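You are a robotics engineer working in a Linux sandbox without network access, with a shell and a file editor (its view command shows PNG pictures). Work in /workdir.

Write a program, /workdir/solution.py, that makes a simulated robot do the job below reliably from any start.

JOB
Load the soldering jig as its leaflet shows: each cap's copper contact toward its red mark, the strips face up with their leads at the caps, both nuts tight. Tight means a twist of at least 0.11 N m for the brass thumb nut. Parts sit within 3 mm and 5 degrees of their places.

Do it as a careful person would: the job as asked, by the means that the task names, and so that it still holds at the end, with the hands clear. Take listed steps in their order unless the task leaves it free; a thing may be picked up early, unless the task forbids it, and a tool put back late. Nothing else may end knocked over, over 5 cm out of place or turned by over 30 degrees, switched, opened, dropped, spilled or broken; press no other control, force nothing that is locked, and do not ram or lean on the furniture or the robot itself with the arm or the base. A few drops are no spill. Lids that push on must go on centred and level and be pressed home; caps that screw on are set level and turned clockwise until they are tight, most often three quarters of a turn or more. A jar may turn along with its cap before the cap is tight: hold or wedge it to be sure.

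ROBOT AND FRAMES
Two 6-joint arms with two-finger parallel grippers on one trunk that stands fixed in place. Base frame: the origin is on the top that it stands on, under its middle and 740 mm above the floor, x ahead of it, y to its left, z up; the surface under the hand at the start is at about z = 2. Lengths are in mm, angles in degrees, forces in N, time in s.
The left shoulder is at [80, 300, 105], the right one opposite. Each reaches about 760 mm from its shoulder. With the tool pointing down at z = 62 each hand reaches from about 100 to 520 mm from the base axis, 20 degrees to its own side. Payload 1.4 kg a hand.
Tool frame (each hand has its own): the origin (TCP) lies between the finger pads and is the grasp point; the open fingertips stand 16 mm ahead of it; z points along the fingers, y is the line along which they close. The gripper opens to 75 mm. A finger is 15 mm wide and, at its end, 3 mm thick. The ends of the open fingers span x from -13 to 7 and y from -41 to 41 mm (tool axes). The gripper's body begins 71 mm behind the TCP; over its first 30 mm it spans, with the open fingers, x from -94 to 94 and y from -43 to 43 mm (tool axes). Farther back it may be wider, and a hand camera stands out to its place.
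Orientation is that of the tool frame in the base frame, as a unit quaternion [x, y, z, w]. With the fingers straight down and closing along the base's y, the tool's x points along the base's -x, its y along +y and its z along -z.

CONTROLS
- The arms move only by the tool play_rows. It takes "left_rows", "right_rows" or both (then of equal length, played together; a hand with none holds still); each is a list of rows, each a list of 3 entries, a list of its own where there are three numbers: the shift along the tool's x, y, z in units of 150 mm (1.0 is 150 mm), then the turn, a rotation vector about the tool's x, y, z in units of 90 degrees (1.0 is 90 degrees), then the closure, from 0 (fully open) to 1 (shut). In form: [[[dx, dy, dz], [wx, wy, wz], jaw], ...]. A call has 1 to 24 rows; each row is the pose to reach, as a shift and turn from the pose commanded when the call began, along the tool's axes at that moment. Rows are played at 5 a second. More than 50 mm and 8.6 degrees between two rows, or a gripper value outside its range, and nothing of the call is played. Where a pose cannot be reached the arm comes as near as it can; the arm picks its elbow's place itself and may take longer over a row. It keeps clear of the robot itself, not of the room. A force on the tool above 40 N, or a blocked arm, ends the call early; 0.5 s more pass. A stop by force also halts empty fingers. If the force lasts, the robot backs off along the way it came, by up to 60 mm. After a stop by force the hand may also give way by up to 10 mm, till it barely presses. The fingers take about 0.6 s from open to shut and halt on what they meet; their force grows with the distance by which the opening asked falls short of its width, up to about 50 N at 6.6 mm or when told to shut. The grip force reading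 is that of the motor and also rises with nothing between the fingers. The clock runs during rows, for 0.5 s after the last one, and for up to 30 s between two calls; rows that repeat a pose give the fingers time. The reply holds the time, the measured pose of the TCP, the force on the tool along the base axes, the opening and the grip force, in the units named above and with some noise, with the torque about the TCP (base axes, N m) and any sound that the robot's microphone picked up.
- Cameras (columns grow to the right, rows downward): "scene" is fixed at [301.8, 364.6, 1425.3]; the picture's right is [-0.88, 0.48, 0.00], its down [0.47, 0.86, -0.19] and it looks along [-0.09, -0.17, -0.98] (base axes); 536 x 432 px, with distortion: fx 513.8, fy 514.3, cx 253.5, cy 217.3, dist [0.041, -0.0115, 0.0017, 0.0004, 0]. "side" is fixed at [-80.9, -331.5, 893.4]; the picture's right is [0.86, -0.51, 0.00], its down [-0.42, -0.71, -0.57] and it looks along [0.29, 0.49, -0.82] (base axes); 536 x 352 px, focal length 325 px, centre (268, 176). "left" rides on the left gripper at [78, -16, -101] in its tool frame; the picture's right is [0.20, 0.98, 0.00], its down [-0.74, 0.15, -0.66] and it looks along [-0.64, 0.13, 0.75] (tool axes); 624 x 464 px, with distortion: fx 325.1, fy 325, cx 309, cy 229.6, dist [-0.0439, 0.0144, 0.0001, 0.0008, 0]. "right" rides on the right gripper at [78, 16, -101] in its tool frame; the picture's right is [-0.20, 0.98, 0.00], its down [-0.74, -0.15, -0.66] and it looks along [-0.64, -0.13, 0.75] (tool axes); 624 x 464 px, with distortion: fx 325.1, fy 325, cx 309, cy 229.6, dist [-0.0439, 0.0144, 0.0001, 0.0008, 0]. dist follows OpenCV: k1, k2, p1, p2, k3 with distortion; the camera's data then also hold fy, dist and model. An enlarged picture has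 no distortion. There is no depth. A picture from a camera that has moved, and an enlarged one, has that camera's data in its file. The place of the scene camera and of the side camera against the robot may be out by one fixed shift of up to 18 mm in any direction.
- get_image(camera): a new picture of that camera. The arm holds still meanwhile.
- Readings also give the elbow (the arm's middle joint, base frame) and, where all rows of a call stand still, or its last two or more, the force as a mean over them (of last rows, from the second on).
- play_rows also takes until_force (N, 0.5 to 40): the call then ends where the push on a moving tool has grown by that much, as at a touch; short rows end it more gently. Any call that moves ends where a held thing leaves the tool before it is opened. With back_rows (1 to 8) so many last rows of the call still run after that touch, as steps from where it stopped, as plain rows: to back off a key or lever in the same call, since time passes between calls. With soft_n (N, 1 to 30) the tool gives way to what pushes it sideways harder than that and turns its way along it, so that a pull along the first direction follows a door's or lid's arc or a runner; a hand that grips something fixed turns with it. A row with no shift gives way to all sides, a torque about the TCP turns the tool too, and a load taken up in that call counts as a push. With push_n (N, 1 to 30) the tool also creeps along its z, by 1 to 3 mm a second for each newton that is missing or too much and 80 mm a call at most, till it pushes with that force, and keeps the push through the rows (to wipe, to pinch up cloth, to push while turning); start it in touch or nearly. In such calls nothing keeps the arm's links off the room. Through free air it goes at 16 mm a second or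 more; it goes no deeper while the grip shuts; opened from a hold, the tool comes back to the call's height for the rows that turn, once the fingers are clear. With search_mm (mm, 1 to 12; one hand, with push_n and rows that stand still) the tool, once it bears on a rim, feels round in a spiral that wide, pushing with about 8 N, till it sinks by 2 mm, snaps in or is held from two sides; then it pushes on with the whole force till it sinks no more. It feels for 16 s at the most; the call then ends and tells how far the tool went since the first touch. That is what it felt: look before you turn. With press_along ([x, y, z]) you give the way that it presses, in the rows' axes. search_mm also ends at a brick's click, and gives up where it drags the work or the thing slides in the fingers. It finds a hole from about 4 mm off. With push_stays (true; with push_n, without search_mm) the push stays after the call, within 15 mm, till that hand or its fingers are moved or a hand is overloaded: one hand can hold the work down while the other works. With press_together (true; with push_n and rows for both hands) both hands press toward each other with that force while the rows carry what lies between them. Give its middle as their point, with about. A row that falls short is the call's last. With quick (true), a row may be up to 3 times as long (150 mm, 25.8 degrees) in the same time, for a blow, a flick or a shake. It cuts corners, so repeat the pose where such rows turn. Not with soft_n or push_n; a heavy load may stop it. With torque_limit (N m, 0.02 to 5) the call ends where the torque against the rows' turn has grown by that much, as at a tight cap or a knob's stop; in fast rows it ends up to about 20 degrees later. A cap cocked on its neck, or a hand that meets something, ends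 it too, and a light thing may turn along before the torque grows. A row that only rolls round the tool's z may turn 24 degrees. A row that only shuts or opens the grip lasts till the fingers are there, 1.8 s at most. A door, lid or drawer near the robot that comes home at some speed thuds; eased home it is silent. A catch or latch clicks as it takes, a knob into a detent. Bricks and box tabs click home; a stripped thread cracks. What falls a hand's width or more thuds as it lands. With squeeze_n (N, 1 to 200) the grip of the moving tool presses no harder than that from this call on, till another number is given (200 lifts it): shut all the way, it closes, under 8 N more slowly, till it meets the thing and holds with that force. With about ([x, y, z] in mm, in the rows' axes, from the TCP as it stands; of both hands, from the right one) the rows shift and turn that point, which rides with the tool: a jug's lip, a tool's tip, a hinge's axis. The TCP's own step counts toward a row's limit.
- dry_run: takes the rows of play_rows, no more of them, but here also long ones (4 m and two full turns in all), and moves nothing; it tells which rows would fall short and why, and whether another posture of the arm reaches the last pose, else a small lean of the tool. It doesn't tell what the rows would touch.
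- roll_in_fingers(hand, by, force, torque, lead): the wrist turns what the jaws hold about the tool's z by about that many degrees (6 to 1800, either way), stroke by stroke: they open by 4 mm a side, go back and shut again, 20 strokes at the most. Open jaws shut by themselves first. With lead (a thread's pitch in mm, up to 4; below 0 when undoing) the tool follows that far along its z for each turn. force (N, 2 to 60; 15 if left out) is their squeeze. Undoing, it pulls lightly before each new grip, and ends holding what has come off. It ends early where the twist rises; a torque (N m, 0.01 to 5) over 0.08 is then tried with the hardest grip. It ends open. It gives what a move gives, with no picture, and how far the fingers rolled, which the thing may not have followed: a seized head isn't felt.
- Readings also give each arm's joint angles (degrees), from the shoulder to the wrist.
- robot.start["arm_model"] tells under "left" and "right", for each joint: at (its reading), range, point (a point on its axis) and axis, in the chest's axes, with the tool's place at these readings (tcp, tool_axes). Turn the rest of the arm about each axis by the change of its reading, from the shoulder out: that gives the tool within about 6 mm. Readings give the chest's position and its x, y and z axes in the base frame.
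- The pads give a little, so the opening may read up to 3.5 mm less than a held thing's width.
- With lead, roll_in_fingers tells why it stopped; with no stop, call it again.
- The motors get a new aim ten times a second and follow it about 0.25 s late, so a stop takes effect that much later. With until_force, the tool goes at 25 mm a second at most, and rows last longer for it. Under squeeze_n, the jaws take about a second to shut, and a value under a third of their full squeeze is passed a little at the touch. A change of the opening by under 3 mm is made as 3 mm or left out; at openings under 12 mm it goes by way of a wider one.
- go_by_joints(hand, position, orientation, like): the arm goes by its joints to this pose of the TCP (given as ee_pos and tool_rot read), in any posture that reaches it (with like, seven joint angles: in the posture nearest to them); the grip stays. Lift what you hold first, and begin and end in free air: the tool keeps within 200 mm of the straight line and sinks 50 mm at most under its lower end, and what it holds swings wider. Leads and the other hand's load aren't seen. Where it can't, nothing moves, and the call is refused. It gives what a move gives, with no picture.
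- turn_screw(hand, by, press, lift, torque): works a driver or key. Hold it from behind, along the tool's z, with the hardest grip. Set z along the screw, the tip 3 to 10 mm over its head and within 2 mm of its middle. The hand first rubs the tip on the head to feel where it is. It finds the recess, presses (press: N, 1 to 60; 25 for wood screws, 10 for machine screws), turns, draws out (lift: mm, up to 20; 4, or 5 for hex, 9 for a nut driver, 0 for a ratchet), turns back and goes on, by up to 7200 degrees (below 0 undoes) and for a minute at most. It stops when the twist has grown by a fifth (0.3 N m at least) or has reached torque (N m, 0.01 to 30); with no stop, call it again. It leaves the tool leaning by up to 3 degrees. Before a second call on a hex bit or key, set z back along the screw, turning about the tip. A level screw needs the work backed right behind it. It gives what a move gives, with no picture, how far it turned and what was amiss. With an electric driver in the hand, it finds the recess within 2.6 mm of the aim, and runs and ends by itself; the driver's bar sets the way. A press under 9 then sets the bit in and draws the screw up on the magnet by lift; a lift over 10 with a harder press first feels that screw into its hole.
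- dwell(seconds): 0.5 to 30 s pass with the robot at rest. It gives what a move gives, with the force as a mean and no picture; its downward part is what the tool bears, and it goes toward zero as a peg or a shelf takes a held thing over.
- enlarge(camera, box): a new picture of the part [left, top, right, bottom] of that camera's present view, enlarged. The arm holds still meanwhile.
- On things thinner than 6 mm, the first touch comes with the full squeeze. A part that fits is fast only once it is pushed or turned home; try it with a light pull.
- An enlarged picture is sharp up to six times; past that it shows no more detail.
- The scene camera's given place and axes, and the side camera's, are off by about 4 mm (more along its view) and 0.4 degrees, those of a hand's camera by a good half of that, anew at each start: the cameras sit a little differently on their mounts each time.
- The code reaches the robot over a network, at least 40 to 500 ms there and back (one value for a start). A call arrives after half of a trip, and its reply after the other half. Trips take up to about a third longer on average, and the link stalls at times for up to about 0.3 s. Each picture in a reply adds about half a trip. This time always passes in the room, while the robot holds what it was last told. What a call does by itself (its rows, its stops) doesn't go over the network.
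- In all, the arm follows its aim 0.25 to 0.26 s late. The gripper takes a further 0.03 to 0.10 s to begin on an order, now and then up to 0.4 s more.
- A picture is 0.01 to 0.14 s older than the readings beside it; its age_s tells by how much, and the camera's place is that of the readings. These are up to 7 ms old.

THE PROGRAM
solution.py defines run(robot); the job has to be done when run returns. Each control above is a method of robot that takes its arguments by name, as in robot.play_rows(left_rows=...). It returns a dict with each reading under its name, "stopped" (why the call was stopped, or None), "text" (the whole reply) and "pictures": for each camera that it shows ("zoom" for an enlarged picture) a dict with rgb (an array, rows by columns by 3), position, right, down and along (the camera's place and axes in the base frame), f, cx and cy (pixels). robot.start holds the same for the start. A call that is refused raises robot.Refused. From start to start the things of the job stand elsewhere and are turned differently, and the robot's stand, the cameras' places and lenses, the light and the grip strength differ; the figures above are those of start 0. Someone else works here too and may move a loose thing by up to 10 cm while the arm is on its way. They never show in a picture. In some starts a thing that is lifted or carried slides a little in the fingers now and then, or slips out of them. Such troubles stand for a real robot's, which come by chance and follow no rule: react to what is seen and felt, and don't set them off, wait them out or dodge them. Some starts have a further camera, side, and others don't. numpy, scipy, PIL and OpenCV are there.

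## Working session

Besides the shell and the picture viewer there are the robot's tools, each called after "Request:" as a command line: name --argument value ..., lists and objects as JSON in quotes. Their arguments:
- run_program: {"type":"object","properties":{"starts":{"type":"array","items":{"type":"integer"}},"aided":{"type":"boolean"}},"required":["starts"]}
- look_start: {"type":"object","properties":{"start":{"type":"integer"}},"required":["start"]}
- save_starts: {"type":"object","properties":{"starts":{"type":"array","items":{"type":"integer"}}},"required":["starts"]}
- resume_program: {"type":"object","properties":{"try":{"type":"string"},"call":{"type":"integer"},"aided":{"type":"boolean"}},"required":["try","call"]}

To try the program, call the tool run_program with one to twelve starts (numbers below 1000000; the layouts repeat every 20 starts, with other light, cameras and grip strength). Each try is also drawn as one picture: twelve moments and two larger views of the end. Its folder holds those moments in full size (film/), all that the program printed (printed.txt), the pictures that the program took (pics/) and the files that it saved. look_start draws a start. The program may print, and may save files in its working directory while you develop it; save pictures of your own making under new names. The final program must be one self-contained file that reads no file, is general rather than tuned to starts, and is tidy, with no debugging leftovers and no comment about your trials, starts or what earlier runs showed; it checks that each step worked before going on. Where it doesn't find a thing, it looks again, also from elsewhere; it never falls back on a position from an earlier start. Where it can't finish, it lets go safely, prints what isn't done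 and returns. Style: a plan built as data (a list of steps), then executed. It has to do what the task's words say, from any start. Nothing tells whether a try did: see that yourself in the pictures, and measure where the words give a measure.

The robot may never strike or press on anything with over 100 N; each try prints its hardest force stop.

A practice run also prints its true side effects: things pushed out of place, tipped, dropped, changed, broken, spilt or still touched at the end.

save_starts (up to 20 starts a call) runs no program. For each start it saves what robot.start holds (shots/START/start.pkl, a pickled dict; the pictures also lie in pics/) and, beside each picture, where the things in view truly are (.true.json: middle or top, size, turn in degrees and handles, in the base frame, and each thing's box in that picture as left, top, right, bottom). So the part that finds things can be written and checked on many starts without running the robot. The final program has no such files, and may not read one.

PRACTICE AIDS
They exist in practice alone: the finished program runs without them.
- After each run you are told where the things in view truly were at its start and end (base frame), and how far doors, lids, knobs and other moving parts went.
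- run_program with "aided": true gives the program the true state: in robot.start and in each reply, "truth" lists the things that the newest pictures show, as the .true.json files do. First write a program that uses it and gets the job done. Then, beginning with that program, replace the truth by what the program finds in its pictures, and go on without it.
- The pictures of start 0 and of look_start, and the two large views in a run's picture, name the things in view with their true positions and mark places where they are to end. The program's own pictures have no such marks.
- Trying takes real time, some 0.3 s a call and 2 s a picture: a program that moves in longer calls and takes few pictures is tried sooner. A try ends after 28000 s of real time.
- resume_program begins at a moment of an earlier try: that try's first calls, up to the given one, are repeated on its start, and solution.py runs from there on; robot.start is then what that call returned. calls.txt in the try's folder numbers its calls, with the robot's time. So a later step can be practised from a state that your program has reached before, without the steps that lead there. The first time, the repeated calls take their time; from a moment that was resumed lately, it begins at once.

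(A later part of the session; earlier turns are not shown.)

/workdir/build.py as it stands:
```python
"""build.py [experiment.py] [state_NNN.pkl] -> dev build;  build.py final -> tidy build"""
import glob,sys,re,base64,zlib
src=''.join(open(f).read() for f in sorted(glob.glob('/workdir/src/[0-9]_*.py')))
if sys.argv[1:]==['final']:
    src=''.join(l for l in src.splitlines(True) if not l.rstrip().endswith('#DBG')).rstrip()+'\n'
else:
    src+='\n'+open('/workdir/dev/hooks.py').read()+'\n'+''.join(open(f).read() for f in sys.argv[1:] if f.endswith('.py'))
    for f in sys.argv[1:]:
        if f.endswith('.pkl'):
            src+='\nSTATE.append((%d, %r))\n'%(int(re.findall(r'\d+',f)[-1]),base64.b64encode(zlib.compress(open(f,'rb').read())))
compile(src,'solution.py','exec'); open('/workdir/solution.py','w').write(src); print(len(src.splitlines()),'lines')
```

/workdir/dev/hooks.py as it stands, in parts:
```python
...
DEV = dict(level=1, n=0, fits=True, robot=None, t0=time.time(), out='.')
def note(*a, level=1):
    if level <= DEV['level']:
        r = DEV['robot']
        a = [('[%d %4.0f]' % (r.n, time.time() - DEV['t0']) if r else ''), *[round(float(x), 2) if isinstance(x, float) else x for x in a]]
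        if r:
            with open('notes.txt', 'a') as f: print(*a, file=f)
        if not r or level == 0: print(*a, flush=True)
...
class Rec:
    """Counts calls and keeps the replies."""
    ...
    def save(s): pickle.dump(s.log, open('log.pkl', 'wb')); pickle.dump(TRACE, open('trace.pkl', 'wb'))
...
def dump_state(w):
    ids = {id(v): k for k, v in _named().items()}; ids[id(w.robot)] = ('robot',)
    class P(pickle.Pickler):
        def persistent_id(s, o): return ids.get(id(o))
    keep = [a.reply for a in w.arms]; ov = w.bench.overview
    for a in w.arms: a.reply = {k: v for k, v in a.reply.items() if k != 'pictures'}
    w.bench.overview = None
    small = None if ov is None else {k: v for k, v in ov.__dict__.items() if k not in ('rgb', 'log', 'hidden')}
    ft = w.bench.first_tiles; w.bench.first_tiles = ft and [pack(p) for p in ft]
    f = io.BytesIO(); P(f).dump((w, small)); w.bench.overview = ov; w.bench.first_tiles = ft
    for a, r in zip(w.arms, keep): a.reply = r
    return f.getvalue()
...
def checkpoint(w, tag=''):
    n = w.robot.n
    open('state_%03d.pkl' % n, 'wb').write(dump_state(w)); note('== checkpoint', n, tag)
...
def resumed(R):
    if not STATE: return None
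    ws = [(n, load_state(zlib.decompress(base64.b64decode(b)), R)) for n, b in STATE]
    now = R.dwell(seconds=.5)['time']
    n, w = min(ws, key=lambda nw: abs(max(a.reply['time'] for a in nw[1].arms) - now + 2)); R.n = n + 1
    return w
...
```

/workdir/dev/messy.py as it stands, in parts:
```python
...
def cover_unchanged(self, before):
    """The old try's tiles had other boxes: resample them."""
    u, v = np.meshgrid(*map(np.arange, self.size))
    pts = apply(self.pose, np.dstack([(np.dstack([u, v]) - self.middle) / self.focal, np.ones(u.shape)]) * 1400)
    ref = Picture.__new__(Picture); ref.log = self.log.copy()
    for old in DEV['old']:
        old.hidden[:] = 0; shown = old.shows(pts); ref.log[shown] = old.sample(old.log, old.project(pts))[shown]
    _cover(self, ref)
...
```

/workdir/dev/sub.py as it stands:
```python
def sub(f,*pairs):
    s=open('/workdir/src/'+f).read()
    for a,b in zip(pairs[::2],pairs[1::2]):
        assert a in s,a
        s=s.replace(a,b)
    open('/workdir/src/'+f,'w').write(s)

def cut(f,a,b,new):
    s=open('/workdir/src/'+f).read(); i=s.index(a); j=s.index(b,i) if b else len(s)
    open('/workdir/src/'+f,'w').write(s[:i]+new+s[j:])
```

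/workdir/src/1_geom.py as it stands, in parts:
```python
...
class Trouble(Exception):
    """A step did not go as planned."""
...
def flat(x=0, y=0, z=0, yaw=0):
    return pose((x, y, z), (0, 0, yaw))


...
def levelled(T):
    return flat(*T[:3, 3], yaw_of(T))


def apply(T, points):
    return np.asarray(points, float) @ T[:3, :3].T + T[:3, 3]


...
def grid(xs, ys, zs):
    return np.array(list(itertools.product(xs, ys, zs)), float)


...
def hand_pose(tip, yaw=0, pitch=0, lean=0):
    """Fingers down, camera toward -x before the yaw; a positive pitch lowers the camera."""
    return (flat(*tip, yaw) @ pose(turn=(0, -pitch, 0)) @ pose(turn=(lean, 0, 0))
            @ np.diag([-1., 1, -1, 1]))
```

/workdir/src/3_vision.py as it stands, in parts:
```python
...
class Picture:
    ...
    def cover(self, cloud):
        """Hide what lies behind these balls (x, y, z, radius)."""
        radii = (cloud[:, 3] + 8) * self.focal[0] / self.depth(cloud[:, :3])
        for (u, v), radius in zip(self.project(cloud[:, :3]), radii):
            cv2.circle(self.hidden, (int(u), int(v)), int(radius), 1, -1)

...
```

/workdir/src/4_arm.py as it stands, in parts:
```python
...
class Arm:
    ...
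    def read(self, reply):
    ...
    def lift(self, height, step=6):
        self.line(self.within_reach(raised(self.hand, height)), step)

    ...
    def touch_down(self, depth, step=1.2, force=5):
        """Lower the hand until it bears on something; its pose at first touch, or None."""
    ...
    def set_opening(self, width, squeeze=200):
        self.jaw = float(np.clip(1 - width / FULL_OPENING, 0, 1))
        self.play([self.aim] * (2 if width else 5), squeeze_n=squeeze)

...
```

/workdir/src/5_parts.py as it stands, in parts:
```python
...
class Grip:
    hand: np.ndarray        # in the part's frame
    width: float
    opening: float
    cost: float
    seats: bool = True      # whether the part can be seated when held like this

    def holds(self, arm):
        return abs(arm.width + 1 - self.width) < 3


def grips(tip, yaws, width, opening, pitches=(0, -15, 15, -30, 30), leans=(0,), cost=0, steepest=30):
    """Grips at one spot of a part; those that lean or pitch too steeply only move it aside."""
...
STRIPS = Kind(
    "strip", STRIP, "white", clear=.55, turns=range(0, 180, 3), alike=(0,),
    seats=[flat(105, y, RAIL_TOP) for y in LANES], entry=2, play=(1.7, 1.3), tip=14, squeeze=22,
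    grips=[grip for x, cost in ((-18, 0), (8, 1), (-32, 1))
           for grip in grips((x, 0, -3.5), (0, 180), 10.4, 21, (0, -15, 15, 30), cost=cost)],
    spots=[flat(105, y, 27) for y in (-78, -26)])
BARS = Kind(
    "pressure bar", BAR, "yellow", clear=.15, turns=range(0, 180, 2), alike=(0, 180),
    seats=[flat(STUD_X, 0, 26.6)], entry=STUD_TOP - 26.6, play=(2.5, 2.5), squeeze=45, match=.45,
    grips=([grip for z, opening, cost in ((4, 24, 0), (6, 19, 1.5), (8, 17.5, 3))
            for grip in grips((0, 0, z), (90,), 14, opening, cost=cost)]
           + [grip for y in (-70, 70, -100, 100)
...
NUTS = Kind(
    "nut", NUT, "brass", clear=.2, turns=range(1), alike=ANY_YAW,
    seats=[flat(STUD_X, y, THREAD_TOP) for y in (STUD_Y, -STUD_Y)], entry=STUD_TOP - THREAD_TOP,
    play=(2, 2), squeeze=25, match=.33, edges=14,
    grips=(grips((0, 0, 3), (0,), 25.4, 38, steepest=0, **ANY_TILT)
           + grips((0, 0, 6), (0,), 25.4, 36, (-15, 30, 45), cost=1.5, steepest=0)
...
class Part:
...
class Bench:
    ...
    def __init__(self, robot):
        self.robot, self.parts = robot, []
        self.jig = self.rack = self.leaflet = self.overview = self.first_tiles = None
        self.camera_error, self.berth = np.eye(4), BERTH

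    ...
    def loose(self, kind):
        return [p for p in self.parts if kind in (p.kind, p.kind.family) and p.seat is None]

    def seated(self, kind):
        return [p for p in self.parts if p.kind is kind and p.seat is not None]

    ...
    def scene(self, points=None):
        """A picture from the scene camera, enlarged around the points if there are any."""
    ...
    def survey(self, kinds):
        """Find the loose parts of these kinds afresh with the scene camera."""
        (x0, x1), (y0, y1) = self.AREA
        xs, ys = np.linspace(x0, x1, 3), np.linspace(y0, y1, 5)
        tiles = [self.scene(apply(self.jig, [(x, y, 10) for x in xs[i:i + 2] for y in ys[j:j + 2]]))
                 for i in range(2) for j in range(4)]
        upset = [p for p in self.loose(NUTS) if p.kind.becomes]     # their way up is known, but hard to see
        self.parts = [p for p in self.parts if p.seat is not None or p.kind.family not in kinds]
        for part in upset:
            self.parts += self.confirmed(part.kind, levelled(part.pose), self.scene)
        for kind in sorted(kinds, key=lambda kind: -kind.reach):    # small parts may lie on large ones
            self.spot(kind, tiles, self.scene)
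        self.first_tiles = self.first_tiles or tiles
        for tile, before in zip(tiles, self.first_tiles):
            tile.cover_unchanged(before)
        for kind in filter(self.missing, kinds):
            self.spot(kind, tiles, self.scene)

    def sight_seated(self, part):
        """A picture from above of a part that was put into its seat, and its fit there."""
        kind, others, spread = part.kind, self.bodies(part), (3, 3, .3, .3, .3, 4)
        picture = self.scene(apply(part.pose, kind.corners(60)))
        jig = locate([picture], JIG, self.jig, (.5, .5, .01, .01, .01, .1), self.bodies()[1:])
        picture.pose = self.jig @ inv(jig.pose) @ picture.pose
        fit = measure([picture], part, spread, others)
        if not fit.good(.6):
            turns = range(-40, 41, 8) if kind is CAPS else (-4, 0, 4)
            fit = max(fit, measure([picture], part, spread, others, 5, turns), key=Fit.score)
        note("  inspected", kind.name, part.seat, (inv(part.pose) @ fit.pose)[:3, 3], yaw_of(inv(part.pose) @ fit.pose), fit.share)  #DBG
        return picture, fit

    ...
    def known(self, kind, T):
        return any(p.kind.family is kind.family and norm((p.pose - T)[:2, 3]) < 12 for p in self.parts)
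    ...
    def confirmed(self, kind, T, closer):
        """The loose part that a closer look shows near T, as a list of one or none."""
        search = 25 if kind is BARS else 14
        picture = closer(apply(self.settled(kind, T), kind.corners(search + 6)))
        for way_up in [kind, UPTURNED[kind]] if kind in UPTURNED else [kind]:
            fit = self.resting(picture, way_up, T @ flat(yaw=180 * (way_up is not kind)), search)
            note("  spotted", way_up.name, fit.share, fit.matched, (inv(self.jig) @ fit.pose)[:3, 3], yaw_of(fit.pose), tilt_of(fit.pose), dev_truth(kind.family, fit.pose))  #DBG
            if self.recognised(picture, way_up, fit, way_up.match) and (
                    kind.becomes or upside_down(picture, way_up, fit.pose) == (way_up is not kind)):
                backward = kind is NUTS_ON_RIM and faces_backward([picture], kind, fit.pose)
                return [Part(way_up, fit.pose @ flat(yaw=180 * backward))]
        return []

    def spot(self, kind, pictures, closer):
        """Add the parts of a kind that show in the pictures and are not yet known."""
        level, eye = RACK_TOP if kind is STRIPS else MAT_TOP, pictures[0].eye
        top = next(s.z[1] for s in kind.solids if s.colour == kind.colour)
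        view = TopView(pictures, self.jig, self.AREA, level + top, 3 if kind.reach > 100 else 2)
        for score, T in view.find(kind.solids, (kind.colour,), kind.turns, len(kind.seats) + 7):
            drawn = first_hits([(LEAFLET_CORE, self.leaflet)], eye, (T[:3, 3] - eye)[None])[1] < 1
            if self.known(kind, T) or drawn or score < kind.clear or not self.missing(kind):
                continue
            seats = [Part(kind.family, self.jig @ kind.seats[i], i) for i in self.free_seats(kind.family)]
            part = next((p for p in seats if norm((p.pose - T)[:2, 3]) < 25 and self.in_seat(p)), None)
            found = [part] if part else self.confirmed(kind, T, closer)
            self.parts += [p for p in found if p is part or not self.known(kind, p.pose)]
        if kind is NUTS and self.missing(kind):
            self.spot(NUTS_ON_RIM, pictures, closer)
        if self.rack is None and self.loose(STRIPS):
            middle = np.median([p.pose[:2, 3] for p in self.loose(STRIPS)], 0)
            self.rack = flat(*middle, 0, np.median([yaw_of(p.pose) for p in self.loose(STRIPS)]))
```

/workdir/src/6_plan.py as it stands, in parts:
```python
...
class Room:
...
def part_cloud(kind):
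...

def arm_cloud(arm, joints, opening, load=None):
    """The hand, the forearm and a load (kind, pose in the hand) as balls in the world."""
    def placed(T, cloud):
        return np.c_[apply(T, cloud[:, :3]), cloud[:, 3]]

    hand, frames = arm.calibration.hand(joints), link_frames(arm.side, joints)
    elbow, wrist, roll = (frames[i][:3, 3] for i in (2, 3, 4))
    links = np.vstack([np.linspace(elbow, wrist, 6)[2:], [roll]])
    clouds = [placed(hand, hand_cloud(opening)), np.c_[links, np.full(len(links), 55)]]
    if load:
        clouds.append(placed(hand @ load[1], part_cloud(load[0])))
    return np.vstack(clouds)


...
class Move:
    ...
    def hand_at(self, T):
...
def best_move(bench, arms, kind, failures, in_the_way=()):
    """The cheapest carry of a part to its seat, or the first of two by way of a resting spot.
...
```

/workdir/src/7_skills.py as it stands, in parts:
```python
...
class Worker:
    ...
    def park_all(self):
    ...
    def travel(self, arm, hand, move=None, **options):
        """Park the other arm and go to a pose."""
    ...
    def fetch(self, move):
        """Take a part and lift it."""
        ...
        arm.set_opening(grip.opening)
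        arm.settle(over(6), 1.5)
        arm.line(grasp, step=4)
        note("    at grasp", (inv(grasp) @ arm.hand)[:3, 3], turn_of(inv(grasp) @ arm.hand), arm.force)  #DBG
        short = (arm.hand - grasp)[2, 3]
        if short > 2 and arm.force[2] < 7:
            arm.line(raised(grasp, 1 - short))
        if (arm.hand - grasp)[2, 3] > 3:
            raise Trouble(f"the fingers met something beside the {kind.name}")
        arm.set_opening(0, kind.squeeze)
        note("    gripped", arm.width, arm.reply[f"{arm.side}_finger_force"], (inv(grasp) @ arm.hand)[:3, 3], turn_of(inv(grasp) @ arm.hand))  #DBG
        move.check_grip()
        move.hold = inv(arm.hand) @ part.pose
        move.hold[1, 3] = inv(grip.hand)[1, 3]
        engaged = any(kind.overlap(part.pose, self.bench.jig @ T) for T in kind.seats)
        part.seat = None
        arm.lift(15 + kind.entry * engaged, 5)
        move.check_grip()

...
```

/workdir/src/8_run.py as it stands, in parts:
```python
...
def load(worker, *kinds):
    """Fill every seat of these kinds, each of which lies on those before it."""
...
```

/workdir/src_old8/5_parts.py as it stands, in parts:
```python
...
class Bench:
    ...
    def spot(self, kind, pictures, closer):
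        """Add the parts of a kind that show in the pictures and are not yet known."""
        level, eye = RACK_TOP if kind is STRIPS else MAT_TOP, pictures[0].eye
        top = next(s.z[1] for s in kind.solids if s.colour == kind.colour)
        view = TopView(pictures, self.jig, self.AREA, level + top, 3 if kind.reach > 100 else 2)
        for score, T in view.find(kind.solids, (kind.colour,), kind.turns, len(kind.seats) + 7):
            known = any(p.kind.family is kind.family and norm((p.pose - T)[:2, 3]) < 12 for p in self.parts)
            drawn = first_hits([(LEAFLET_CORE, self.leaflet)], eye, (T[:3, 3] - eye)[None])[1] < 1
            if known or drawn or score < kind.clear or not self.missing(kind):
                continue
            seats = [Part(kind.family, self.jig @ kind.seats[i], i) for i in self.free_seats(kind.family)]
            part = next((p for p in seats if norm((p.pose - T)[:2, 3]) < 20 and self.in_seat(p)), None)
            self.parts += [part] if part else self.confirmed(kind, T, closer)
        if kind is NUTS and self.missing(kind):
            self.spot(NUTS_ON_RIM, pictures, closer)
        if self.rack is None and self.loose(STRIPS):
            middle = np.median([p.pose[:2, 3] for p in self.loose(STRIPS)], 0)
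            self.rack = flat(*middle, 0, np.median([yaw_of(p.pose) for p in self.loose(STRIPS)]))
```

```bash
cd /workdir; grep -H "left the tool\|do not hold\|not in the fingers" runs/*/printed.txt | grep -v TROUBLE | cut -c1-150; echo; for f in $(grep -l "left the tool" runs/*/notes.txt); do echo $f; grep -B2 "STOPPED.*left the tool" $f | cut -c1-140; done
```

```text
runs/012_start0/printed.txt:    raise Trouble(f"the {part.kind.name} is not in the fingers as it was taken")
runs/012_start0/printed.txt:<run_path>.Trouble: the cap is not in the fingers as it was taken
runs/016_start0/printed.txt:    raise Trouble(f"the {part.kind.name} is not in the fingers as it was taken")
runs/016_start0/printed.txt:<run_path>.Trouble: the strip is not in the fingers as it was taken
runs/019_start0/printed.txt:    raise Trouble(f"the {part.kind.name} is not in the fingers as it was taken")
runs/019_start0/printed.txt:<run_path>.Trouble: the nut is not in the fingers as it was taken
runs/026_start0/printed.txt:cap: the left arm stopped: stopped in row 5 (left hand): the held thing left the tool; the commanded pose is now the measu
runs/027_start0/printed.txt:Trying again: the left arm stopped: stopped in row 4 (left hand): the held thing left the tool; the commanded pose is now 
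runs/027_start0/printed.txt:Trying again: the left arm stopped: stopped in row 1 (left hand): the held thing left the tool; the commanded pose is now 
runs/027_start5/printed.txt:Trying again: the left arm stopped: stopped in row 6 (left hand): the held thing left the tool; the commanded pose is now 
runs/027_start8/printed.txt:Trying again: the left arm stopped: stopped in row 1 (left hand): the held thing left the tool; the commanded pose is now 
runs/027_start8/printed.txt:Trying again: the left arm stopped: stopped in row 1 (left hand): the held thing left the tool; the commanded pose is now 
runs/027_start8/printed.txt:<run_path>.Stopped: the left arm stopped: stopped in row 1 (left hand): the held thing left the tool; the commanded pose i
runs/028_start0/printed.txt:Trying again: the left arm stopped: stopped in row 4 (left hand): the held thing left the tool; the commanded pose is now 
runs/031_start16/printed.txt:Trying again: the right arm stopped: stopped in row 8 (right hand): the held thing left the tool; the commanded pose is n
runs/032_start23/printed.txt:Trying again: the left arm stopped: stopped in row 5 (left hand): the held thing left the tool; the commanded pose is now
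runs/032_start29/printed.txt:Trying again: the right arm stopped: stopped in row 10 (right hand): the held thing left the tool; the commanded pose is 
runs/032_start32/printed.txt:Trying again: the left arm stopped: stopped in row 4 (left hand): the held thing left the tool; the commanded pose is now
runs/032_start32/printed.txt:Trying again: the right arm stopped: stopped in row 6 (right hand): the held thing left the tool; the commanded pose is n
runs/033_start29/printed.txt:Trying again: the left arm stopped: stopped in row 9 (left hand): the held thing left the tool; the commanded pose is now
runs/034_start29/printed.txt:Trying again: the left arm stopped: stopped in row 10 (left hand): the held thing left the tool; the commanded pose is no
runs/036_start41/printed.txt:Trying again: the left arm stopped: stopped in row 16 (left hand): the held thing left the tool; the commanded pose is no
runs/036_start41/printed.txt:Trying again: the cap is not in the fingers as it was taken
runs/036_start43/printed.txt:Trying again: the left arm stopped: stopped in row 14 (left hand): the held thing left the tool; the commanded pose is no
runs/036_start43/printed.txt:Trying again: the cap is not in the fingers as it was taken
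runs/036_start43/printed.txt:Trying again: the cap is not in the fingers as it was taken
runs/036_start44/printed.txt:Trying again: the left arm stopped: stopped in row 15 (left hand): the held thing left the tool; the commanded pose is no
runs/036_start47/printed.txt:Trying again: the right arm stopped: stopped in row 4 (right hand): the held thing left the tool; the commanded pose is n
runs/036_start47/printed.txt:Trying again: the right arm stopped: stopped in row 4 (right hand): the held thing left the tool; the commanded pose is n
runs/036_start47/printed.txt:Trying again: the left arm stopped: stopped in row 6 (left hand): the held thing left the tool; the commanded pose is now
runs/041_start41/printed.txt:Trying again: the fingers do not hold the upturned keeper plate
runs/041_start41/printed.txt:Trying again: the fingers do not hold the upturned keeper plate
runs/041_start41/printed.txt:Trying again: the fingers do not hold the upturned keeper plate
runs/041_start41/printed.txt:Trying again: the fingers do not hold the upturned keeper plate
runs/041_start41/printed.txt:Trying again: the fingers do not hold the upturned keeper plate
runs/041_start41/printed.txt:Trying again: the fingers do not hold the upturned keeper plate
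runs/043_start62/printed.txt:Trying again: the left arm stopped: stopped in row 7 (left hand): the held thing left the tool; the commanded pose is now
runs/043_start62/printed.txt:Trying again: the fingers do not hold the cap
runs/043_start68/printed.txt:Trying again: the right arm stopped: stopped in row 5 (right hand): the held thing left the tool; the commanded pose is n
runs/043_start68/printed.txt:Trying again: the right arm stopped: stopped in row 5 (right hand): the held thing left the tool; the commanded pose is n
runs/044_start72/printed.txt:Trying again: the nut is not in the fingers as it was taken
runs/044_start76/printed.txt:Trying again: the nut is not in the fingers as it was taken
runs/044_start78/printed.txt:Trying again: the left arm stopped: stopped in row 4 (left hand): the held thing left the tool; the commanded pose is now
runs/044_start78/printed.txt:Trying again: the fingers do not hold the nut on its rim
runs/045_start72/printed.txt:Trying again: the left arm stopped: stopped in row 3 (left hand): the held thing left the tool; the commanded pose is now
runs/045_start72/printed.txt:Trying again: the right arm stopped: stopped in row 5 (right hand): the held thing left the tool; the commanded pose is n
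runs/045_start72/printed.txt:Trying again: the fingers do not hold the nut on its rim
runs/046_start76/printed.txt:Trying again: the right arm stopped: stopped in row 6 (right hand): the held thing left the tool; the commanded pose is n

runs/026_start0/notes.txt
[177  239]     gripped 12.2 27.4 [-1.05  0.62  0.17] [-0.19 -0.14  0.15]
[178  241]     route 16.62 330 65
[179  242]    STOPPED left stopped in row 5 (left hand): the held thing left the tool; the commanded pose is now the measured one []
runs/027_start0/notes.txt
[652 1019]       settle [-0.19  0.01 -0.67] [-0.15  0.07  0.25]
[655 1031]     stroke 0.1 146.61 False [ 0.06 -0.08  0.59] 25.2 [-0.9 -2.8  2.6] -0.01 0.06 46.2 {"left joints allow a turn about the tool's
[659 1042]    STOPPED left stopped in row 4 (left hand): the held thing left the tool; the commanded pose is now the measured one []
--
[673 1066]    STOPPED left stopped in row 22 (left hand): the torque grew by the amount asked; the commanded pose is now the measured one []
[673 1066]     stroke 0.1 130.33 True [-0.79 -0.6   0.22] 24.6 [-1.5  3.8 -0.6] -0.03 -0.02 45.79 {'stopped in row 22 (left hand)', "left jo
[677 1075]    STOPPED left stopped in row 1 (left hand): the held thing left the tool; the commanded pose is now the measured one []
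runs/027_start5/notes.txt
[154  216]     gripped 12.2 28.7 [-0.05  0.76  0.13] [-0.17  0.01 -0.15]
[155  217]     route 20.18 None 65
[156  219]    STOPPED left stopped in row 6 (left hand): the held thing left the tool; the commanded pose is now the measured one []
runs/027_start8/notes.txt
[718 1093]       settle [ 0.8  -0.2  -0.37] [-0.24 -0.15  0.07]
[721 1107]     stroke 0.1 146.41 False [-0.65  0.78 -0.49] 24.5 [ 0.3 -3.3  0.8] 0.01 0.05 46.2 {"left joints allow a turn about the tool's 
[724 1119]    STOPPED left stopped in row 1 (left hand): the held thing left the tool; the commanded pose is now the measured one []
--
[738 1146]    STOPPED left stopped in row 22 (left hand): the torque grew by the amount asked; the commanded pose is now the measured one []
[738 1146]     stroke 0.1 133.62 True [-0.82 -0.78  0.25] 25.2 [-1.   3.6 -1.2] -0.02 -0.02 45.79 {"left joints allow a turn about the tool'
[742 1157]    STOPPED left stopped in row 1 (left hand): the held thing left the tool; the commanded pose is now the measured one []
--
[756 1184]    STOPPED left stopped in row 22 (left hand): the torque grew by the amount asked; the commanded pose is now the measured one []
[756 1184]     stroke 0.1 132.65 True [-1.71 -0.53 -0.11] 25.0 [-0.9  3.1 -0.4] 0.02 -0.03 45.42 {"left joints allow a turn about the tool's
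[760 1192]    STOPPED left stopped in row 1 (left hand): the held thing left the tool; the commanded pose is now the measured one []
runs/028_start0/notes.txt
[250  482]     gripped 59.2 49.5 [-0.73 -0.37  0.24] [ 0.01 -0.19  0.01]
[251  483]     route 24.47 5
[252  484]    STOPPED left stopped in row 4 (left hand): the held thing left the tool; the commanded pose is now the measured one []
runs/031_start16/notes.txt
[678  137]     gripped 24.8 24.3 [ 0.55 -0.39  1.68] [ 0.28  0.16 -0.14]
[679  139]     route 23.19 3
[680  141]    STOPPED right stopped in row 8 (right hand): the held thing left the tool; the commanded pose is now the measured one []
runs/032_start23/notes.txt
[641 1361]     gripped 24.8 26.3 [ 0.6  -0.14  0.83] [0.01 0.14 0.  ]
[642 1363]     route 26.94 3
[643 1365]    STOPPED left stopped in row 5 (left hand): the held thing left the tool; the commanded pose is now the measured one []
runs/032_start29/notes.txt
[697 1652]     gripped 24.6 22.6 [ 2.01 -0.4   2.22] [0.17 0.65 0.06]
[698 1654]     route 14.44 3
[699 1657]    STOPPED right stopped in row 10 (right hand): the held thing left the tool; the commanded pose is now the measured one []
runs/032_start32/notes.txt
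[310  708]     gripped 59.5 40.4 [ 0.76 -0.62  1.05] [-0.09  0.02  0.14]
[311  711]     route 22.67 3
[312  713]    STOPPED left stopped in row 4 (left hand): the held thing left the tool; the commanded pose is now the measured one []
--
[764 1557]     gripped 25.0 24.2 [-0.65  0.67 -1.42] [-0.24  0.02 -0.03]
[765 1560]     route 33.04 3
[766 1563]    STOPPED right stopped in row 6 (right hand): the held thing left the tool; the commanded pose is now the measured one []
runs/033_start29/notes.txt
[929 1674]     gripped 24.6 23.0 [0.93 0.67 0.45] [-0.2  -0.01  0.14]
[930 1677]     route 24.58 3
[931 1681]    STOPPED left stopped in row 9 (left hand): the held thing left the tool; the commanded pose is now the measured one []
runs/034_start29/notes.txt
[920  342]     gripped 24.6 39.5 [ 1.86 -0.46  0.58] [-0.05  0.04 -0.03]
[921  345]     route 28.32 3
[922  349]    STOPPED left stopped in row 10 (left hand): the held thing left the tool; the commanded pose is now the measured one []
runs/037_start41/notes.txt
[236  407]     gripped 13.5 43.1 [-1.04  0.26  0.38] [-0.06  0.06  0.11]
[237  409]     route 16.23 3
[238  410]    STOPPED right stopped in row 4 (right hand): the held thing left the tool; the commanded pose is now the measured one []
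runs/037_start50/notes.txt
[180  310]     gripped 25.0 23.3 [-1.    0.47 -0.21] [-0.1  -0.09 -0.14]
[181  312]     route 15.87 3
[182  314]    STOPPED right stopped in row 5 (right hand): the held thing left the tool; the commanded pose is now the measured one []
runs/043_start62/notes.txt
[212  647]     gripped 12.4 29.8 [ 0.26 -0.22  0.03] [ 0.3   0.28 -0.05]
[213  649]     route 24.68 3
[214  651]    STOPPED left stopped in row 7 (left hand): the held thing left the tool; the commanded pose is now the measured one []
runs/043_start68/notes.txt
[751 1453]     at grasp [ 0.22 -0.08  0.42] [-0.06  0.11  0.13] [-0.99 -0.43  0.98]
[752 1454]     gripped 25.1 22.9 [0.02 0.26 0.52] [-0.05  0.11  0.13]
[753 1456]    STOPPED right stopped in row 5 (right hand): the held thing left the tool; the commanded pose is now the measured one []
--
[856 1605]     gripped 25.1 21.8 [ 1.09 -2.26 -1.9 ] [0.54 0.23 0.08]
[857 1608]     route 4.97 3
[858 1612]    STOPPED right stopped in row 5 (right hand): the held thing left the tool; the commanded pose is now the measured one []
runs/045_start72/notes.txt
[298  539]     gripped 59.5 41.0 [0.54 0.75 0.67] [-0.22 -0.06  0.32]
[299  541]     route 22.2 3
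[300  544]    STOPPED left stopped in row 3 (left hand): the held thing left the tool; the commanded pose is now the measured one []
--
[652 1129]     gripped 13.5 44.8 [-0.52  0.07 -0.38] [ 0.07 -0.09  0.15]
[653 1131]     route 20.19 3
[654 1133]    STOPPED right stopped in row 5 (right hand): the held thing left the tool; the commanded pose is now the measured one []
runs/046_start76/notes.txt
[452  801]     at grasp [-0.08 -0.11  0.1 ] [ 0.05  0.06 -0.24] [ 0.17 -0.48  1.33]
[453  803]     gripped 9.5 26.1 [-0.46 -0.75  0.79] [-0.04  0.04 -0.12]
[454  804]    STOPPED right stopped in row 6 (right hand): the held thing left the tool; the commanded pose is now the measured one []
```

```bash
cd /workdir; cat dev/sub.py; cat > /tmp/w/ed1.py <<'E'
exec(open('dev/sub.py').read())
cut('5_parts.py','''        upset = [p for p in self.loose(NUTS) if p.kind.becomes]''','''    def sight_seated(self, part):''','''        nuts = self.loose(NUTS)     # hard to make out, so each is first looked for as it last lay
        self.parts = [p for p in self.parts if p.seat is not None or p.kind.family not in kinds]
        for nut in nuts:
            self.parts += self.confirmed(nut.kind, levelled(nut.pose), self.scene)
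        for bar, tile in itertools.product(self.seated(BARS), tiles):       # its yellow passes for brass
            tile.cover(placed(bar.pose, part_cloud(BARS)))
        for kind in filter(self.missing, sorted(kinds, key=lambda kind: -kind.reach)):
            self.spot(kind, tiles, self.scene)
        for tile, before in zip(tiles, self.earlier_tiles or tiles):
            tile.cover_unchanged(before)
        for kind in filter(self.missing, kinds):
            self.spot(kind, tiles, self.scene)
        if not self.earlier_tiles or not any(map(self.missing, kinds)):
            self.earlier_tiles = tiles

''')
sub('5_parts.py','self.first_tiles = None','self.earlier_tiles = None',
 '''        """Find the loose parts of these kinds afresh with the scene camera."""''',
 '''        """Find the loose parts of these kinds afresh, large ones first since small ones may lie on them.

        What is then still missing is looked for where the bench has changed.
        """''',
 '''            found = [part] if part else self.confirmed(kind, T, closer)
            self.parts += [p for p in found if p is part or not self.known(kind, p.pose)]
''','''            self.parts += [part] if part else self.confirmed(kind, T, closer)
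''',
 '''                return [Part(way_up, fit.pose @ flat(yaw=180 * backward))]''',
 '''                return [] if self.known(kind, fit.pose) else [Part(way_up, fit.pose @ flat(yaw=180 * backward))]''',
 '''        """The loose part that a closer look shows near T, as a list of one or none."""''',
 '''        """The further loose part that a closer look shows near T, as a list of one or none."""''')
sub('5_parts.py','''                return [] if self.known(kind, fit.pose) else [Part(way_up, fit.pose @ flat(yaw=180 * backward))]''',
'''                part = Part(way_up, fit.pose @ flat(yaw=180 * backward))
                return [] if self.known(kind, part.pose) else [part]''')
sub('6_plan.py','''    def placed(T, cloud):
        return np.c_[apply(T, cloud[:, :3]), cloud[:, 3]]

''','','''def arm_cloud(''','''def placed(T, cloud):
    return np.c_[apply(T, cloud[:, :3]), cloud[:, 3]]


def arm_cloud(''')
E
python3 /tmp/w/ed1.py; sed -i 's/w.bench.first_tiles = ft/w.bench.earlier_tiles = ft/g; s/ft = w.bench.first_tiles;/ft = w.bench.earlier_tiles;/; s/ft = getattr(w.bench, .first_tiles., None);/ft = getattr(w.bench, "earlier_tiles", None) or w.bench.__dict__.pop("first_tiles", None); w.bench.berth = BERTH;/' dev/hooks.py; grep -n "_tiles" dev/*.py src/*.py; sed -n '/def survey/,/def sight_seated/p' src/5_parts.py; cat dev/messy.py
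```

```text
def sub(f,*pairs):
    s=open('/workdir/src/'+f).read()
    for a,b in zip(pairs[::2],pairs[1::2]):
        assert a in s,a
        s=s.replace(a,b)
    open('/workdir/src/'+f,'w').write(s)

def cut(f,a,b,new):
    s=open('/workdir/src/'+f).read(); i=s.index(a); j=s.index(b,i) if b else len(s)
    open('/workdir/src/'+f,'w').write(s[:i]+new+s[j:])
dev/hooks.py:56:    ft = w.bench.earlier_tiles; w.bench.earlier_tiles = ft and [pack(p) for p in ft]
dev/hooks.py:57:    f = io.BytesIO(); P(f).dump((w, small)); w.bench.overview = ov; w.bench.earlier_tiles = ft
dev/hooks.py:65:    ft = getattr(w.bench, "earlier_tiles", None) or w.bench.__dict__.pop("first_tiles", None); w.bench.berth = BERTH; w.bench.earlier_tiles = ft and [unpack(d) for d in ft]
dev/messy.py:19:    w = _resumed(R); DEV['old'] = w.bench.first_tiles; return w
dev/mkstate.py:3:w.bench.first_tiles=[unpack(x) for x in d['before']]
dev/mkstate.py:5:    w.bench.first_tiles=[saved_pic(f'runs/{sys.argv[2]}/pics/{i:03d}_zoom.png') for i in range(int(sys.argv[3]),int(sys.argv[3])+8)]
dev/mkstate.py:6:    for p in w.bench.first_tiles: p.pose=w.bench.camera_error@p.pose
src/5_parts.py:263:        self.jig = self.rack = self.leaflet = self.overview = self.earlier_tiles = None
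src/5_parts.py:382:        for tile, before in zip(tiles, self.earlier_tiles or tiles):
src/5_parts.py:386:        if not self.earlier_tiles or not any(map(self.missing, kinds)):
src/5_parts.py:387:            self.earlier_tiles = tiles
    def survey(self, kinds):
        """Find the loose parts of these kinds afresh, large ones first since small ones may lie on them.

        What is then still missing is looked for where the bench has changed.
        """
        (x0, x1), (y0, y1) = self.AREA
        xs, ys = np.linspace(x0, x1, 3), np.linspace(y0, y1, 5)
        tiles = [self.scene(apply(self.jig, [(x, y, 10) for x in xs[i:i + 2] for y in ys[j:j + 2]]))
                 for i in range(2) for j in range(4)]
        nuts = self.loose(NUTS)     # hard to make out, so each is first looked for as it last lay
        self.parts = [p for p in self.parts if p.seat is not None or p.kind.family not in kinds]
        for nut in nuts:
            self.parts += self.confirmed(nut.kind, levelled(nut.pose), self.scene)
        for bar, tile in itertools.product(self.seated(BARS), tiles):       # its yellow passes for brass
            tile.cover(placed(bar.pose, part_cloud(BARS)))
        for kind in filter(self.missing, sorted(kinds, key=lambda kind: -kind.reach)):
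            self.spot(kind, tiles, self.scene)
        for tile, before in zip(tiles, self.earlier_tiles or tiles):
            tile.cover_unchanged(before)
        for kind in filter(self.missing, kinds):
            self.spot(kind, tiles, self.scene)
        if not self.earlier_tiles or not any(map(self.missing, kinds)):
            self.earlier_tiles = tiles

    def sight_seated(self, part):
def resumed(R):
    w = load_state(zlib.decompress(base64.b64decode(STATE[0][1])), R)
    reply = R.dwell(seconds=.5)
    for a in w.arms: a.read(reply); a.forget_aim()
    w.parked = set(); w.bench.parts = []; w.bench.scene(); w.step = 1
    return w
_cover = Picture.cover_unchanged
def cover_unchanged(self, before):
    """The old try's tiles had other boxes: resample them."""
    u, v = np.meshgrid(*map(np.arange, self.size))
    pts = apply(self.pose, np.dstack([(np.dstack([u, v]) - self.middle) / self.focal, np.ones(u.shape)]) * 1400)
    ref = Picture.__new__(Picture); ref.log = self.log.copy()
    for old in DEV['old']:
        old.hidden[:] = 0; shown = old.shows(pts); ref.log[shown] = old.sample(old.log, old.project(pts))[shown]
    _cover(self, ref)
Picture.cover_unchanged = cover_unchanged
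_resumed = resumed
def resumed(R):
    w = _resumed(R); DEV['old'] = w.bench.first_tiles; return w
```

```bash
cd /workdir; ls dev; cat dev/drop*.py | head -70; grep -n "checkpoint" runs/046_start76/notes.txt | head -20; sed -n 1,12p runs/046_start76/calls.txt | cut -c1-150
```

```text
ba.py
base.py
cal0.py
drops.py
e1.py
e2.py
e3.py
e4.py
e5.py
fake.py
fit0.py
full.py
hooks.py
jig0.py
l6.py
load.py
messy.py
mkstate.py
mont.py
plantest.py
pv.py
roll.py
st.py
sub.py
sumup.py
track.py
vis0.py
x1.py
x2.py
x3.py
x4.py
x5.py
x6.py
x7.py
def pack(p): return dict({k: v for k, v in p.__dict__.items() if k not in ('rgb', 'log', 'hidden')}, rgb=cv2.imencode('.jpg', p.rgb, [1, 97])[1], hidden=cv2.imencode('.png', p.hidden)[1])
def tiles_of(b):
    (x0, x1), (y0, y1) = b.AREA
    xs, ys = np.linspace(x0, x1, 3), np.linspace(y0, y1, 5)
    return [b.scene(apply(b.jig, [(x, y, 10) for x in xs[i:i + 2] for y in ys[j:j + 2]])) for i in range(2) for j in range(4)]
def things(r):
    t = r['truth']; return t['things'] if isinstance(t, dict) else t
def drop_one(w, kind, where, k, rng):
    b = w.bench
    move = best_move(b, w.arms, kind, [])
    w.fetch(move); arm = move.arm
    x, y, z, yaw = where
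    T = b.jig @ flat(x, y, z, yaw) if yaw is not None else flat(*apply(b.jig, (x, y, z)), yaw_of(move.goal))
    try: w.travel(arm, move.hand_at(T), move)
    except NoWay: note('no way'); w.back_out(move); return
    arm.set_opening(move.grip.width + 14); arm.lift(20); b.parts.remove(move.part)
    w.park_all()
    tiles = tiles_of(b); b.scene(); tr = things(DEV['robot'].log[-1][2])
    word = kind.name.split()[-1]
    cand = [t for t in tr if word in t['name'] and all(norm(np.array(t['centre'][:2]) + DEV['aided'][:2] - c[:2]) > 7 for c in [p.pose[:3, 3] for p in b.parts if p.kind is kind] + DEV['gone'].get(word, []))]
    note('dropped', kind.name, np.array(where[:3]), [(t['centre'], t['yaw'], t['tilt']) for t in cand], level=0)
    for t in cand[:1]:
        c = np.array(t['centre']) + DEV['aided']; DEV['gone'].setdefault(word, []).append(c)
        r = kind.reach + 20
        close = b.scene(c + grid(span(r), span(r), [0]))
        pickle.dump(dict(kind=kind.name, truth=t, all=tr, off=DEV['aided'], state=dump_state(w), tiles=[pack(p) for p in tiles], before=[pack(p) for p in DEV['before']], close=pack(close)), open('drop_%d.pkl' % k, 'wb'))
        b.parts.append(Part(replace(kind, name='junk', solids=[replace(kind.solids[0], z=(0, t['foot_top_z'][1]))]) if False else kind, flat(*c[:2], t['foot_top_z'][1] - kind.height, t['yaw'] + (90 if kind in (PLATES, BARS) else 0)), 99))
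    DEV['before'] = tiles
def run(robot):
    R = Rec(robot, False); DEV['level'] = 2; DEV['fits'] = False; DEV['gone'] = {}
    rng = np.random.default_rng(int(1e3 * abs(robot.start['left_ee_pos'][2] + robot.start['right_ee_pos'][0])))
    try:
        w = Worker(R); get_ready(w); b = w.bench
        DEV['aided'] = b.jig[:3, 3] - (50 * round((b.jig[0, 3] - 205.5) / 50) + 205.5, min((-10, 40, 90, 140, 190), key=lambda y: abs(y - b.jig[1, 3])), 0)
        w.park_all(); DEV['before'] = tiles_of(b); u = rng.uniform
        plate = b.loose(PLATES)[0]; handle = apply(inv(b.jig) @ plate.pose, (-29, 0, 0))
        plan = [(CAPS, (u(-55, -38), u(-120, -20), u(45, 65), None)), (CAPS, (u(70, 170), u(160, 175), u(45, 65), None)),
                (CAPS, (54 + u(-14, 14), -135 + u(-14, 14), 66, None)), (CAPS, (u(10, 28), u(-60, 60), u(45, 65), None)),
                (CAPS, (u(64, 80), u(-60, 100), u(45, 65), None)),
                (NUTS, (u(-45, -38), u(20, 120), u(45, 70), None)), (NUTS, (u(155, 190), u(-100, 0), u(45, 80), None)),
                (BARS, (u(90, 190), u(-60, 20), 70, None)), (PLATES, (u(-75, -35), u(0, 90), u(45, 70), None))]
        for k, (kind, where) in enumerate(plan):
            try: drop_one(w, kind, where, k, rng)
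            except Trouble as t: note('TROUBLE', t, level=0); w.withdraw()
    except Exception: note(traceback.format_exc(), level=0)
    finally: R.save()
65:[67  175] == checkpoint 67 find the parts and calibrate
109:[117  263] == checkpoint 117 cap
129:[142  305] == checkpoint 142 cap
147:[168  352] == checkpoint 168 cap
182:[212  442] == checkpoint 212 cap
202:[238  487] == checkpoint 238 cap
223:[262  513] == checkpoint 262 set the caps in their pockets
268:[313  587] == checkpoint 313 keeper plate
288:[337  612] == checkpoint 337 lay the keeper plate on its pins
324:[385  690] == checkpoint 385 strip
347:[416  743] == checkpoint 416 strip
369:[443  790] == checkpoint 443 strip
380:[459  810] == checkpoint 459 strip
410:[500  870] == checkpoint 500 strip
433:[528  928] == checkpoint 528 strip
447:[546  950] == checkpoint 546 lay the strips in their slots
454:[551  956] == checkpoint 551 see that the caps still face their marks
502:[606 1053] == checkpoint 606 pressure bar
516:[624 1074] == checkpoint 624 lay the pressure bar on its studs
545:[664 1134] == checkpoint 664 nut
1 1.0 s go_by_joints
2 6.2 s play_rows
3 6.6 s get_image
4 7.2 s enlarge
5 10.2 s play_rows
6 11.4 s go_by_joints
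7 16.6 s play_rows
8 17.0 s get_image
9 17.7 s enlarge
10 20.7 s play_rows
11 21.1 s get_image
12 22.1 s enlarge
```

View /workdir/runs/046_start76/film.png

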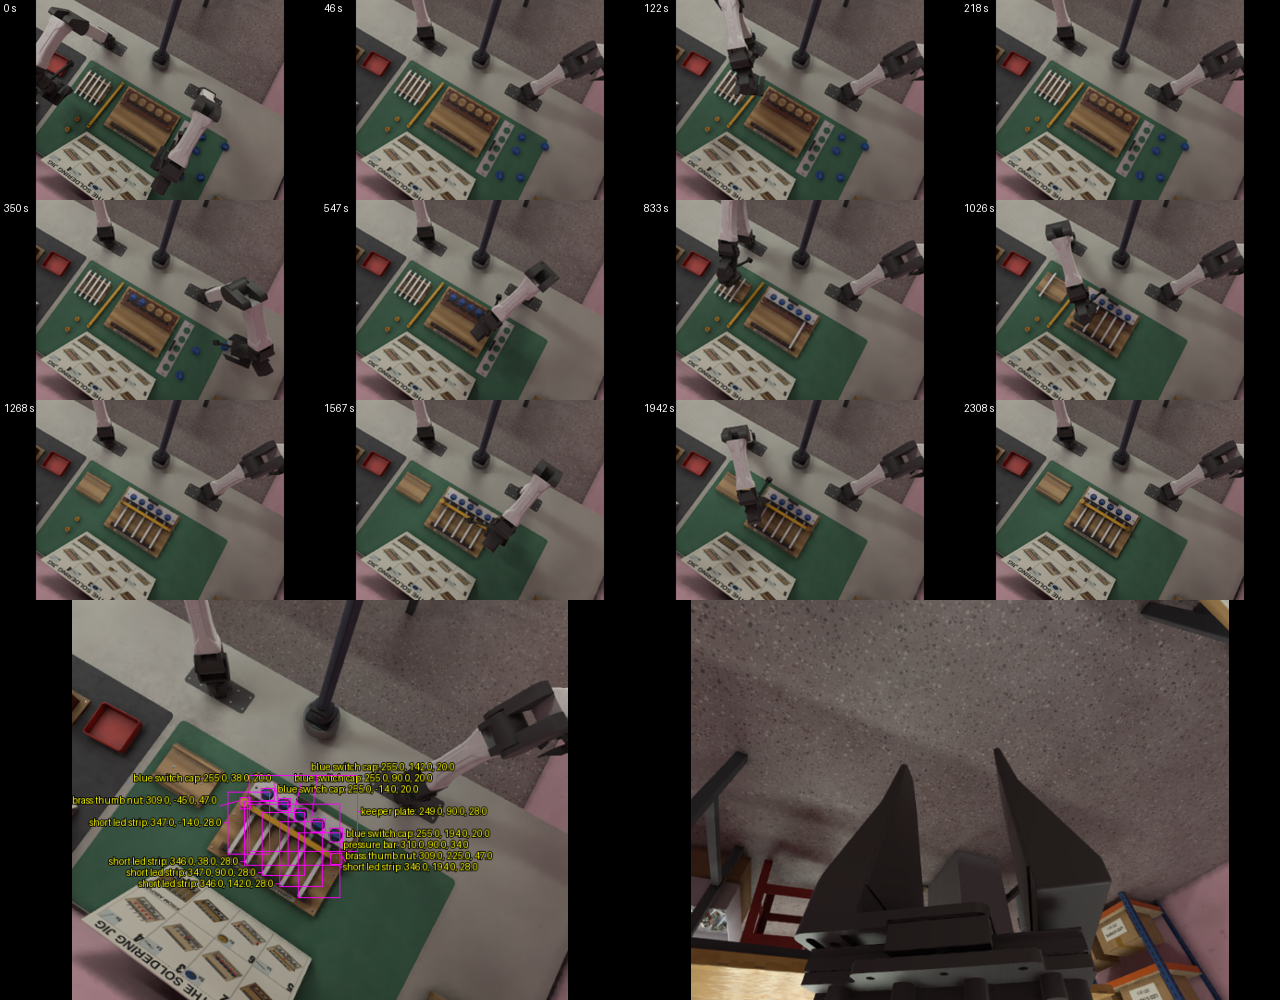

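```bash
cd /workdir; cat > /tmp/w/ed2.py <<'E'
exec(open('dev/sub.py').read())
sub('5_parts.py','''    seats: bool = True      # whether the part can be seated when held like this
''','''    seats: bool = True      # whether the part can be seated when held like this
    grounded: bool = False  # whether the fingertips must touch what the part lies on
''','''    grips=[grip for x, cost in ((-18, 0), (8, 1), (-32, 1))
           for grip in grips((x, 0, -3.5), (0, 180), 10.4, 21, (0, -15, 15, 30), cost=cost)],
''','''    grips=([grip for x, cost in ((-18, 0), (8, 1), (-32, 1))
            for grip in grips((x, 0, -3.5), (0, 180), 10.4, 21, (0, -15, 15, 30), cost=cost)]
           + [Grip(hand_pose((x, 0, 1), yaw), 10.4, opening, 26 - opening, seats=False, grounded=True)
              for x in (-18, 8, -40, 30) for yaw in (0, 180) for opening in (19, 15)]),
''')
sub('7_skills.py','''            raise Trouble(f"the fingers met something beside the {kind.name}")
''','''            raise Trouble(f"the fingers met something beside the {kind.name}")
        if grip.grounded:
            arm.touch_down(6, .8, 3)
''')
E
python3 /tmp/w/ed2.py
cat > dev/sdrop.py <<'E'
def things(r):
    t = r['truth']; return t['things'] if isinstance(t, dict) else t
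def drop_strip(w, where):
    b = w.bench
    move = best_move(b, w.arms, STRIPS, [])
    w.fetch(move); arm = move.arm
    w.travel(arm, move.hand_at(b.jig @ flat(*where)), move)
    arm.set_opening(move.grip.width + 14); arm.lift(20); b.parts.remove(move.part)
    w.park_all(); b.scene()
    note('dropped', np.array(where), [(t['centre'], t['yaw'], t['tilt']) for t in things(DEV['robot'].log[-1][2]) if 'strip' in t['name']], level=0)
    b.scene(apply(b.jig, grid((-20, 200), (-330, -100), [10])))
def run(robot):
    R = Rec(robot, False); DEV['level'] = 2
    try:
        w = resumed(R); b = w.bench
        DEV['aided'] = b.jig[:3, 3] - (50 * round((b.jig[0, 3] - 205.5) / 50) + 205.5, min((-10, 40, 90, 140, 190), key=lambda y: abs(y - b.jig[1, 3])), 0)
        for where in DROPS: drop_strip(w, where)
        checkpoint(w, 'dropped')
        load(w, STRIPS)
        note('ALL DONE', level=0)
    except Exception: note(traceback.format_exc(), level=0)
    finally: R.save()
E
echo "DROPS=[(150,-178,60,0),(90,-135,60,-8),(85,-205,55,0)]" > /tmp/w/drops1.py
python3 build.py dev/sdrop.py /tmp/w/drops1.py runs/046_start76/state_337.pkl
```

```text
2382 lines
```

Request:
resume_program --try "046_start76" --call 337 --aided true

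```text
start 76: the program ran to its end; ended at 3090 s after 1374 calls; force stops 0; side effects: none; picture: runs/047_start76/film.png
truly, at the start (base frame, mm): blue switch cap middle [249.0, 392.0, 8.0], turned -147.0 degrees; short led strip middle [309.0, -164.0, 27.0], turned 180.0 degrees; blue switch cap middle [230.0, 513.0, 8.0], turned 7.0 degrees; short led strip middle [309.0, -195.0, 27.0], turned 180.0 degrees; blue switch cap middle [323.0, 400.0, 8.0], turned 168.0 degrees; short led strip middle [309.0, -226.0, 27.0], turned 180.0 degrees; blue switch cap middle [422.0, 477.0, 8.0], turned -145.0 degrees; short led strip middle [309.0, -257.0, 27.0], turned 180.0 degrees; blue switch cap middle [466.0, 388.0, 8.0], turned 128.0 degrees; short led strip middle [309.0, -288.0, 27.0], turned 180.0 degrees; keeper plate middle [365.0, 305.0, 13.0], turned 0.0 degrees; pressure bar middle [363.0, -117.0, 9.0], turned -5.0 degrees; brass thumb nut middle [502.0, -200.0, 9.0], turned -45.0 degrees; brass thumb nut middle [569.0, -212.0, 9.0], turned 41.0 degrees; scrap tray middle [315.0, -470.0, 16.0], turned -87.0 degrees; jig leaflet middle [631.0, 84.0, 135.0], turned -92.0 degrees
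truly, at the end (base frame, mm): blue switch cap middle [255.0, -14.0, 20.0], turned 180.0 degrees; short led strip middle [389.0, -90.0, 5.0], turned -168.0 degrees; short led strip middle [346.0, 142.0, 28.0], turned -180.0 degrees; blue switch cap middle [255.0, 142.0, 20.0], turned -180.0 degrees; short led strip middle [333.0, -39.0, 23.0], turned 161.0 degrees; blue switch cap middle [255.0, 38.0, 20.0], turned 180.0 degrees; short led strip middle [346.0, 194.0, 28.0], turned 180.0 degrees; blue switch cap middle [255.0, 194.0, 20.0], turned -180.0 degrees; short led strip middle [346.0, 90.0, 28.0], turned 180.0 degrees; keeper plate middle [249.0, 90.0, 28.0], turned -90.0 degrees; pressure bar middle [367.0, -112.0, 9.0], turned 14.0 degrees; brass thumb nut middle [502.0, -200.0, 9.0], turned -45.0 degrees; brass thumb nut middle [569.0, -212.0, 9.0], turned 41.0 degrees; jig leaflet middle [631.0, 84.0, 135.0], turned -92.0 degrees
  545] TROUBLE strip the fingers do not hold the strip
Trying again: the fingers do not hold the strip
[462  585] TROUBLE strip the fingers do not hold the strip
Trying again: the fingers do not hold the strip
[577  767] TROUBLE strip the fingers do not hold the strip
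Trying again: the fingers do not hold the strip
[613  817] TROUBLE strip the fingers do not hold the strip
Trying again: the fingers do not hold the strip
[644  856] TROUBLE strip the fingers do not hold the strip
Trying again: the fingers do not hold the strip
[675  896] TROUBLE strip the fingers do not hold the strip
Trying again: the fingers do not hold the strip
[706  933] TROUBLE strip the fingers do not hold the strip
Trying again: the fingers do not hold the strip
[737  971] TROUBLE strip the fingers do not hold the strip
Trying again: the fingers do not hold the strip
[771 1014] TROUBLE strip the fingers do not hold the strip
Trying again: the fingers do not hold the strip
[804 1057] TROUBLE strip the fingers do not hold the strip
Trying again: the fingers do not hold the strip
[835 1101] TROUBLE strip the fingers do not hold the strip
Trying again: the fingers do not hold the strip
[866 1139] TROUBLE strip the fingers do not hold the strip
Trying again: the fingers do not hold the strip
[898 1176] TROUBLE strip the fingers do not hold the strip
Trying again: the fingers do not hold the strip
[929 1213] TROUBLE strip the fingers do not hold the strip
Trying again: a pose is out of the left arm's reach
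[1093 1422] TROUBLE strip a pose is out of the left arm's reach
Trying again: the fingers met something beside the strip
[1227 1575] TROUBLE strip the fingers met something beside the strip
Trying again: the strip is not where it was
[1268 1625] TROUBLE strip the strip is not where it was
Trying again: a pose is out of the left arm's reach
[1370 1739] TROUBLE strip a pose is out of the left arm's reach
Trying again: the strip is not where it was
[1441 1829] TROUBLE strip the strip is not where it was
Trying again: the fingers met something beside the strip
[1579 2007] TROUBLE strip the fingers met something beside the strip
Trying again: a pose is out of the left arm's reach
[1618 2054] TROUBLE strip a pose is out of the left arm's reach
[1711 2174] Traceback (most recent call last):
  File "solution.py", line 2376, in run
    load(w, STRIPS)
    ~~~~^^^^^^^^^^^
  File "solution.py", line 2144, in load
    raise Trouble("too many tries failed")
<run_path>.Trouble: too many tries failed
```

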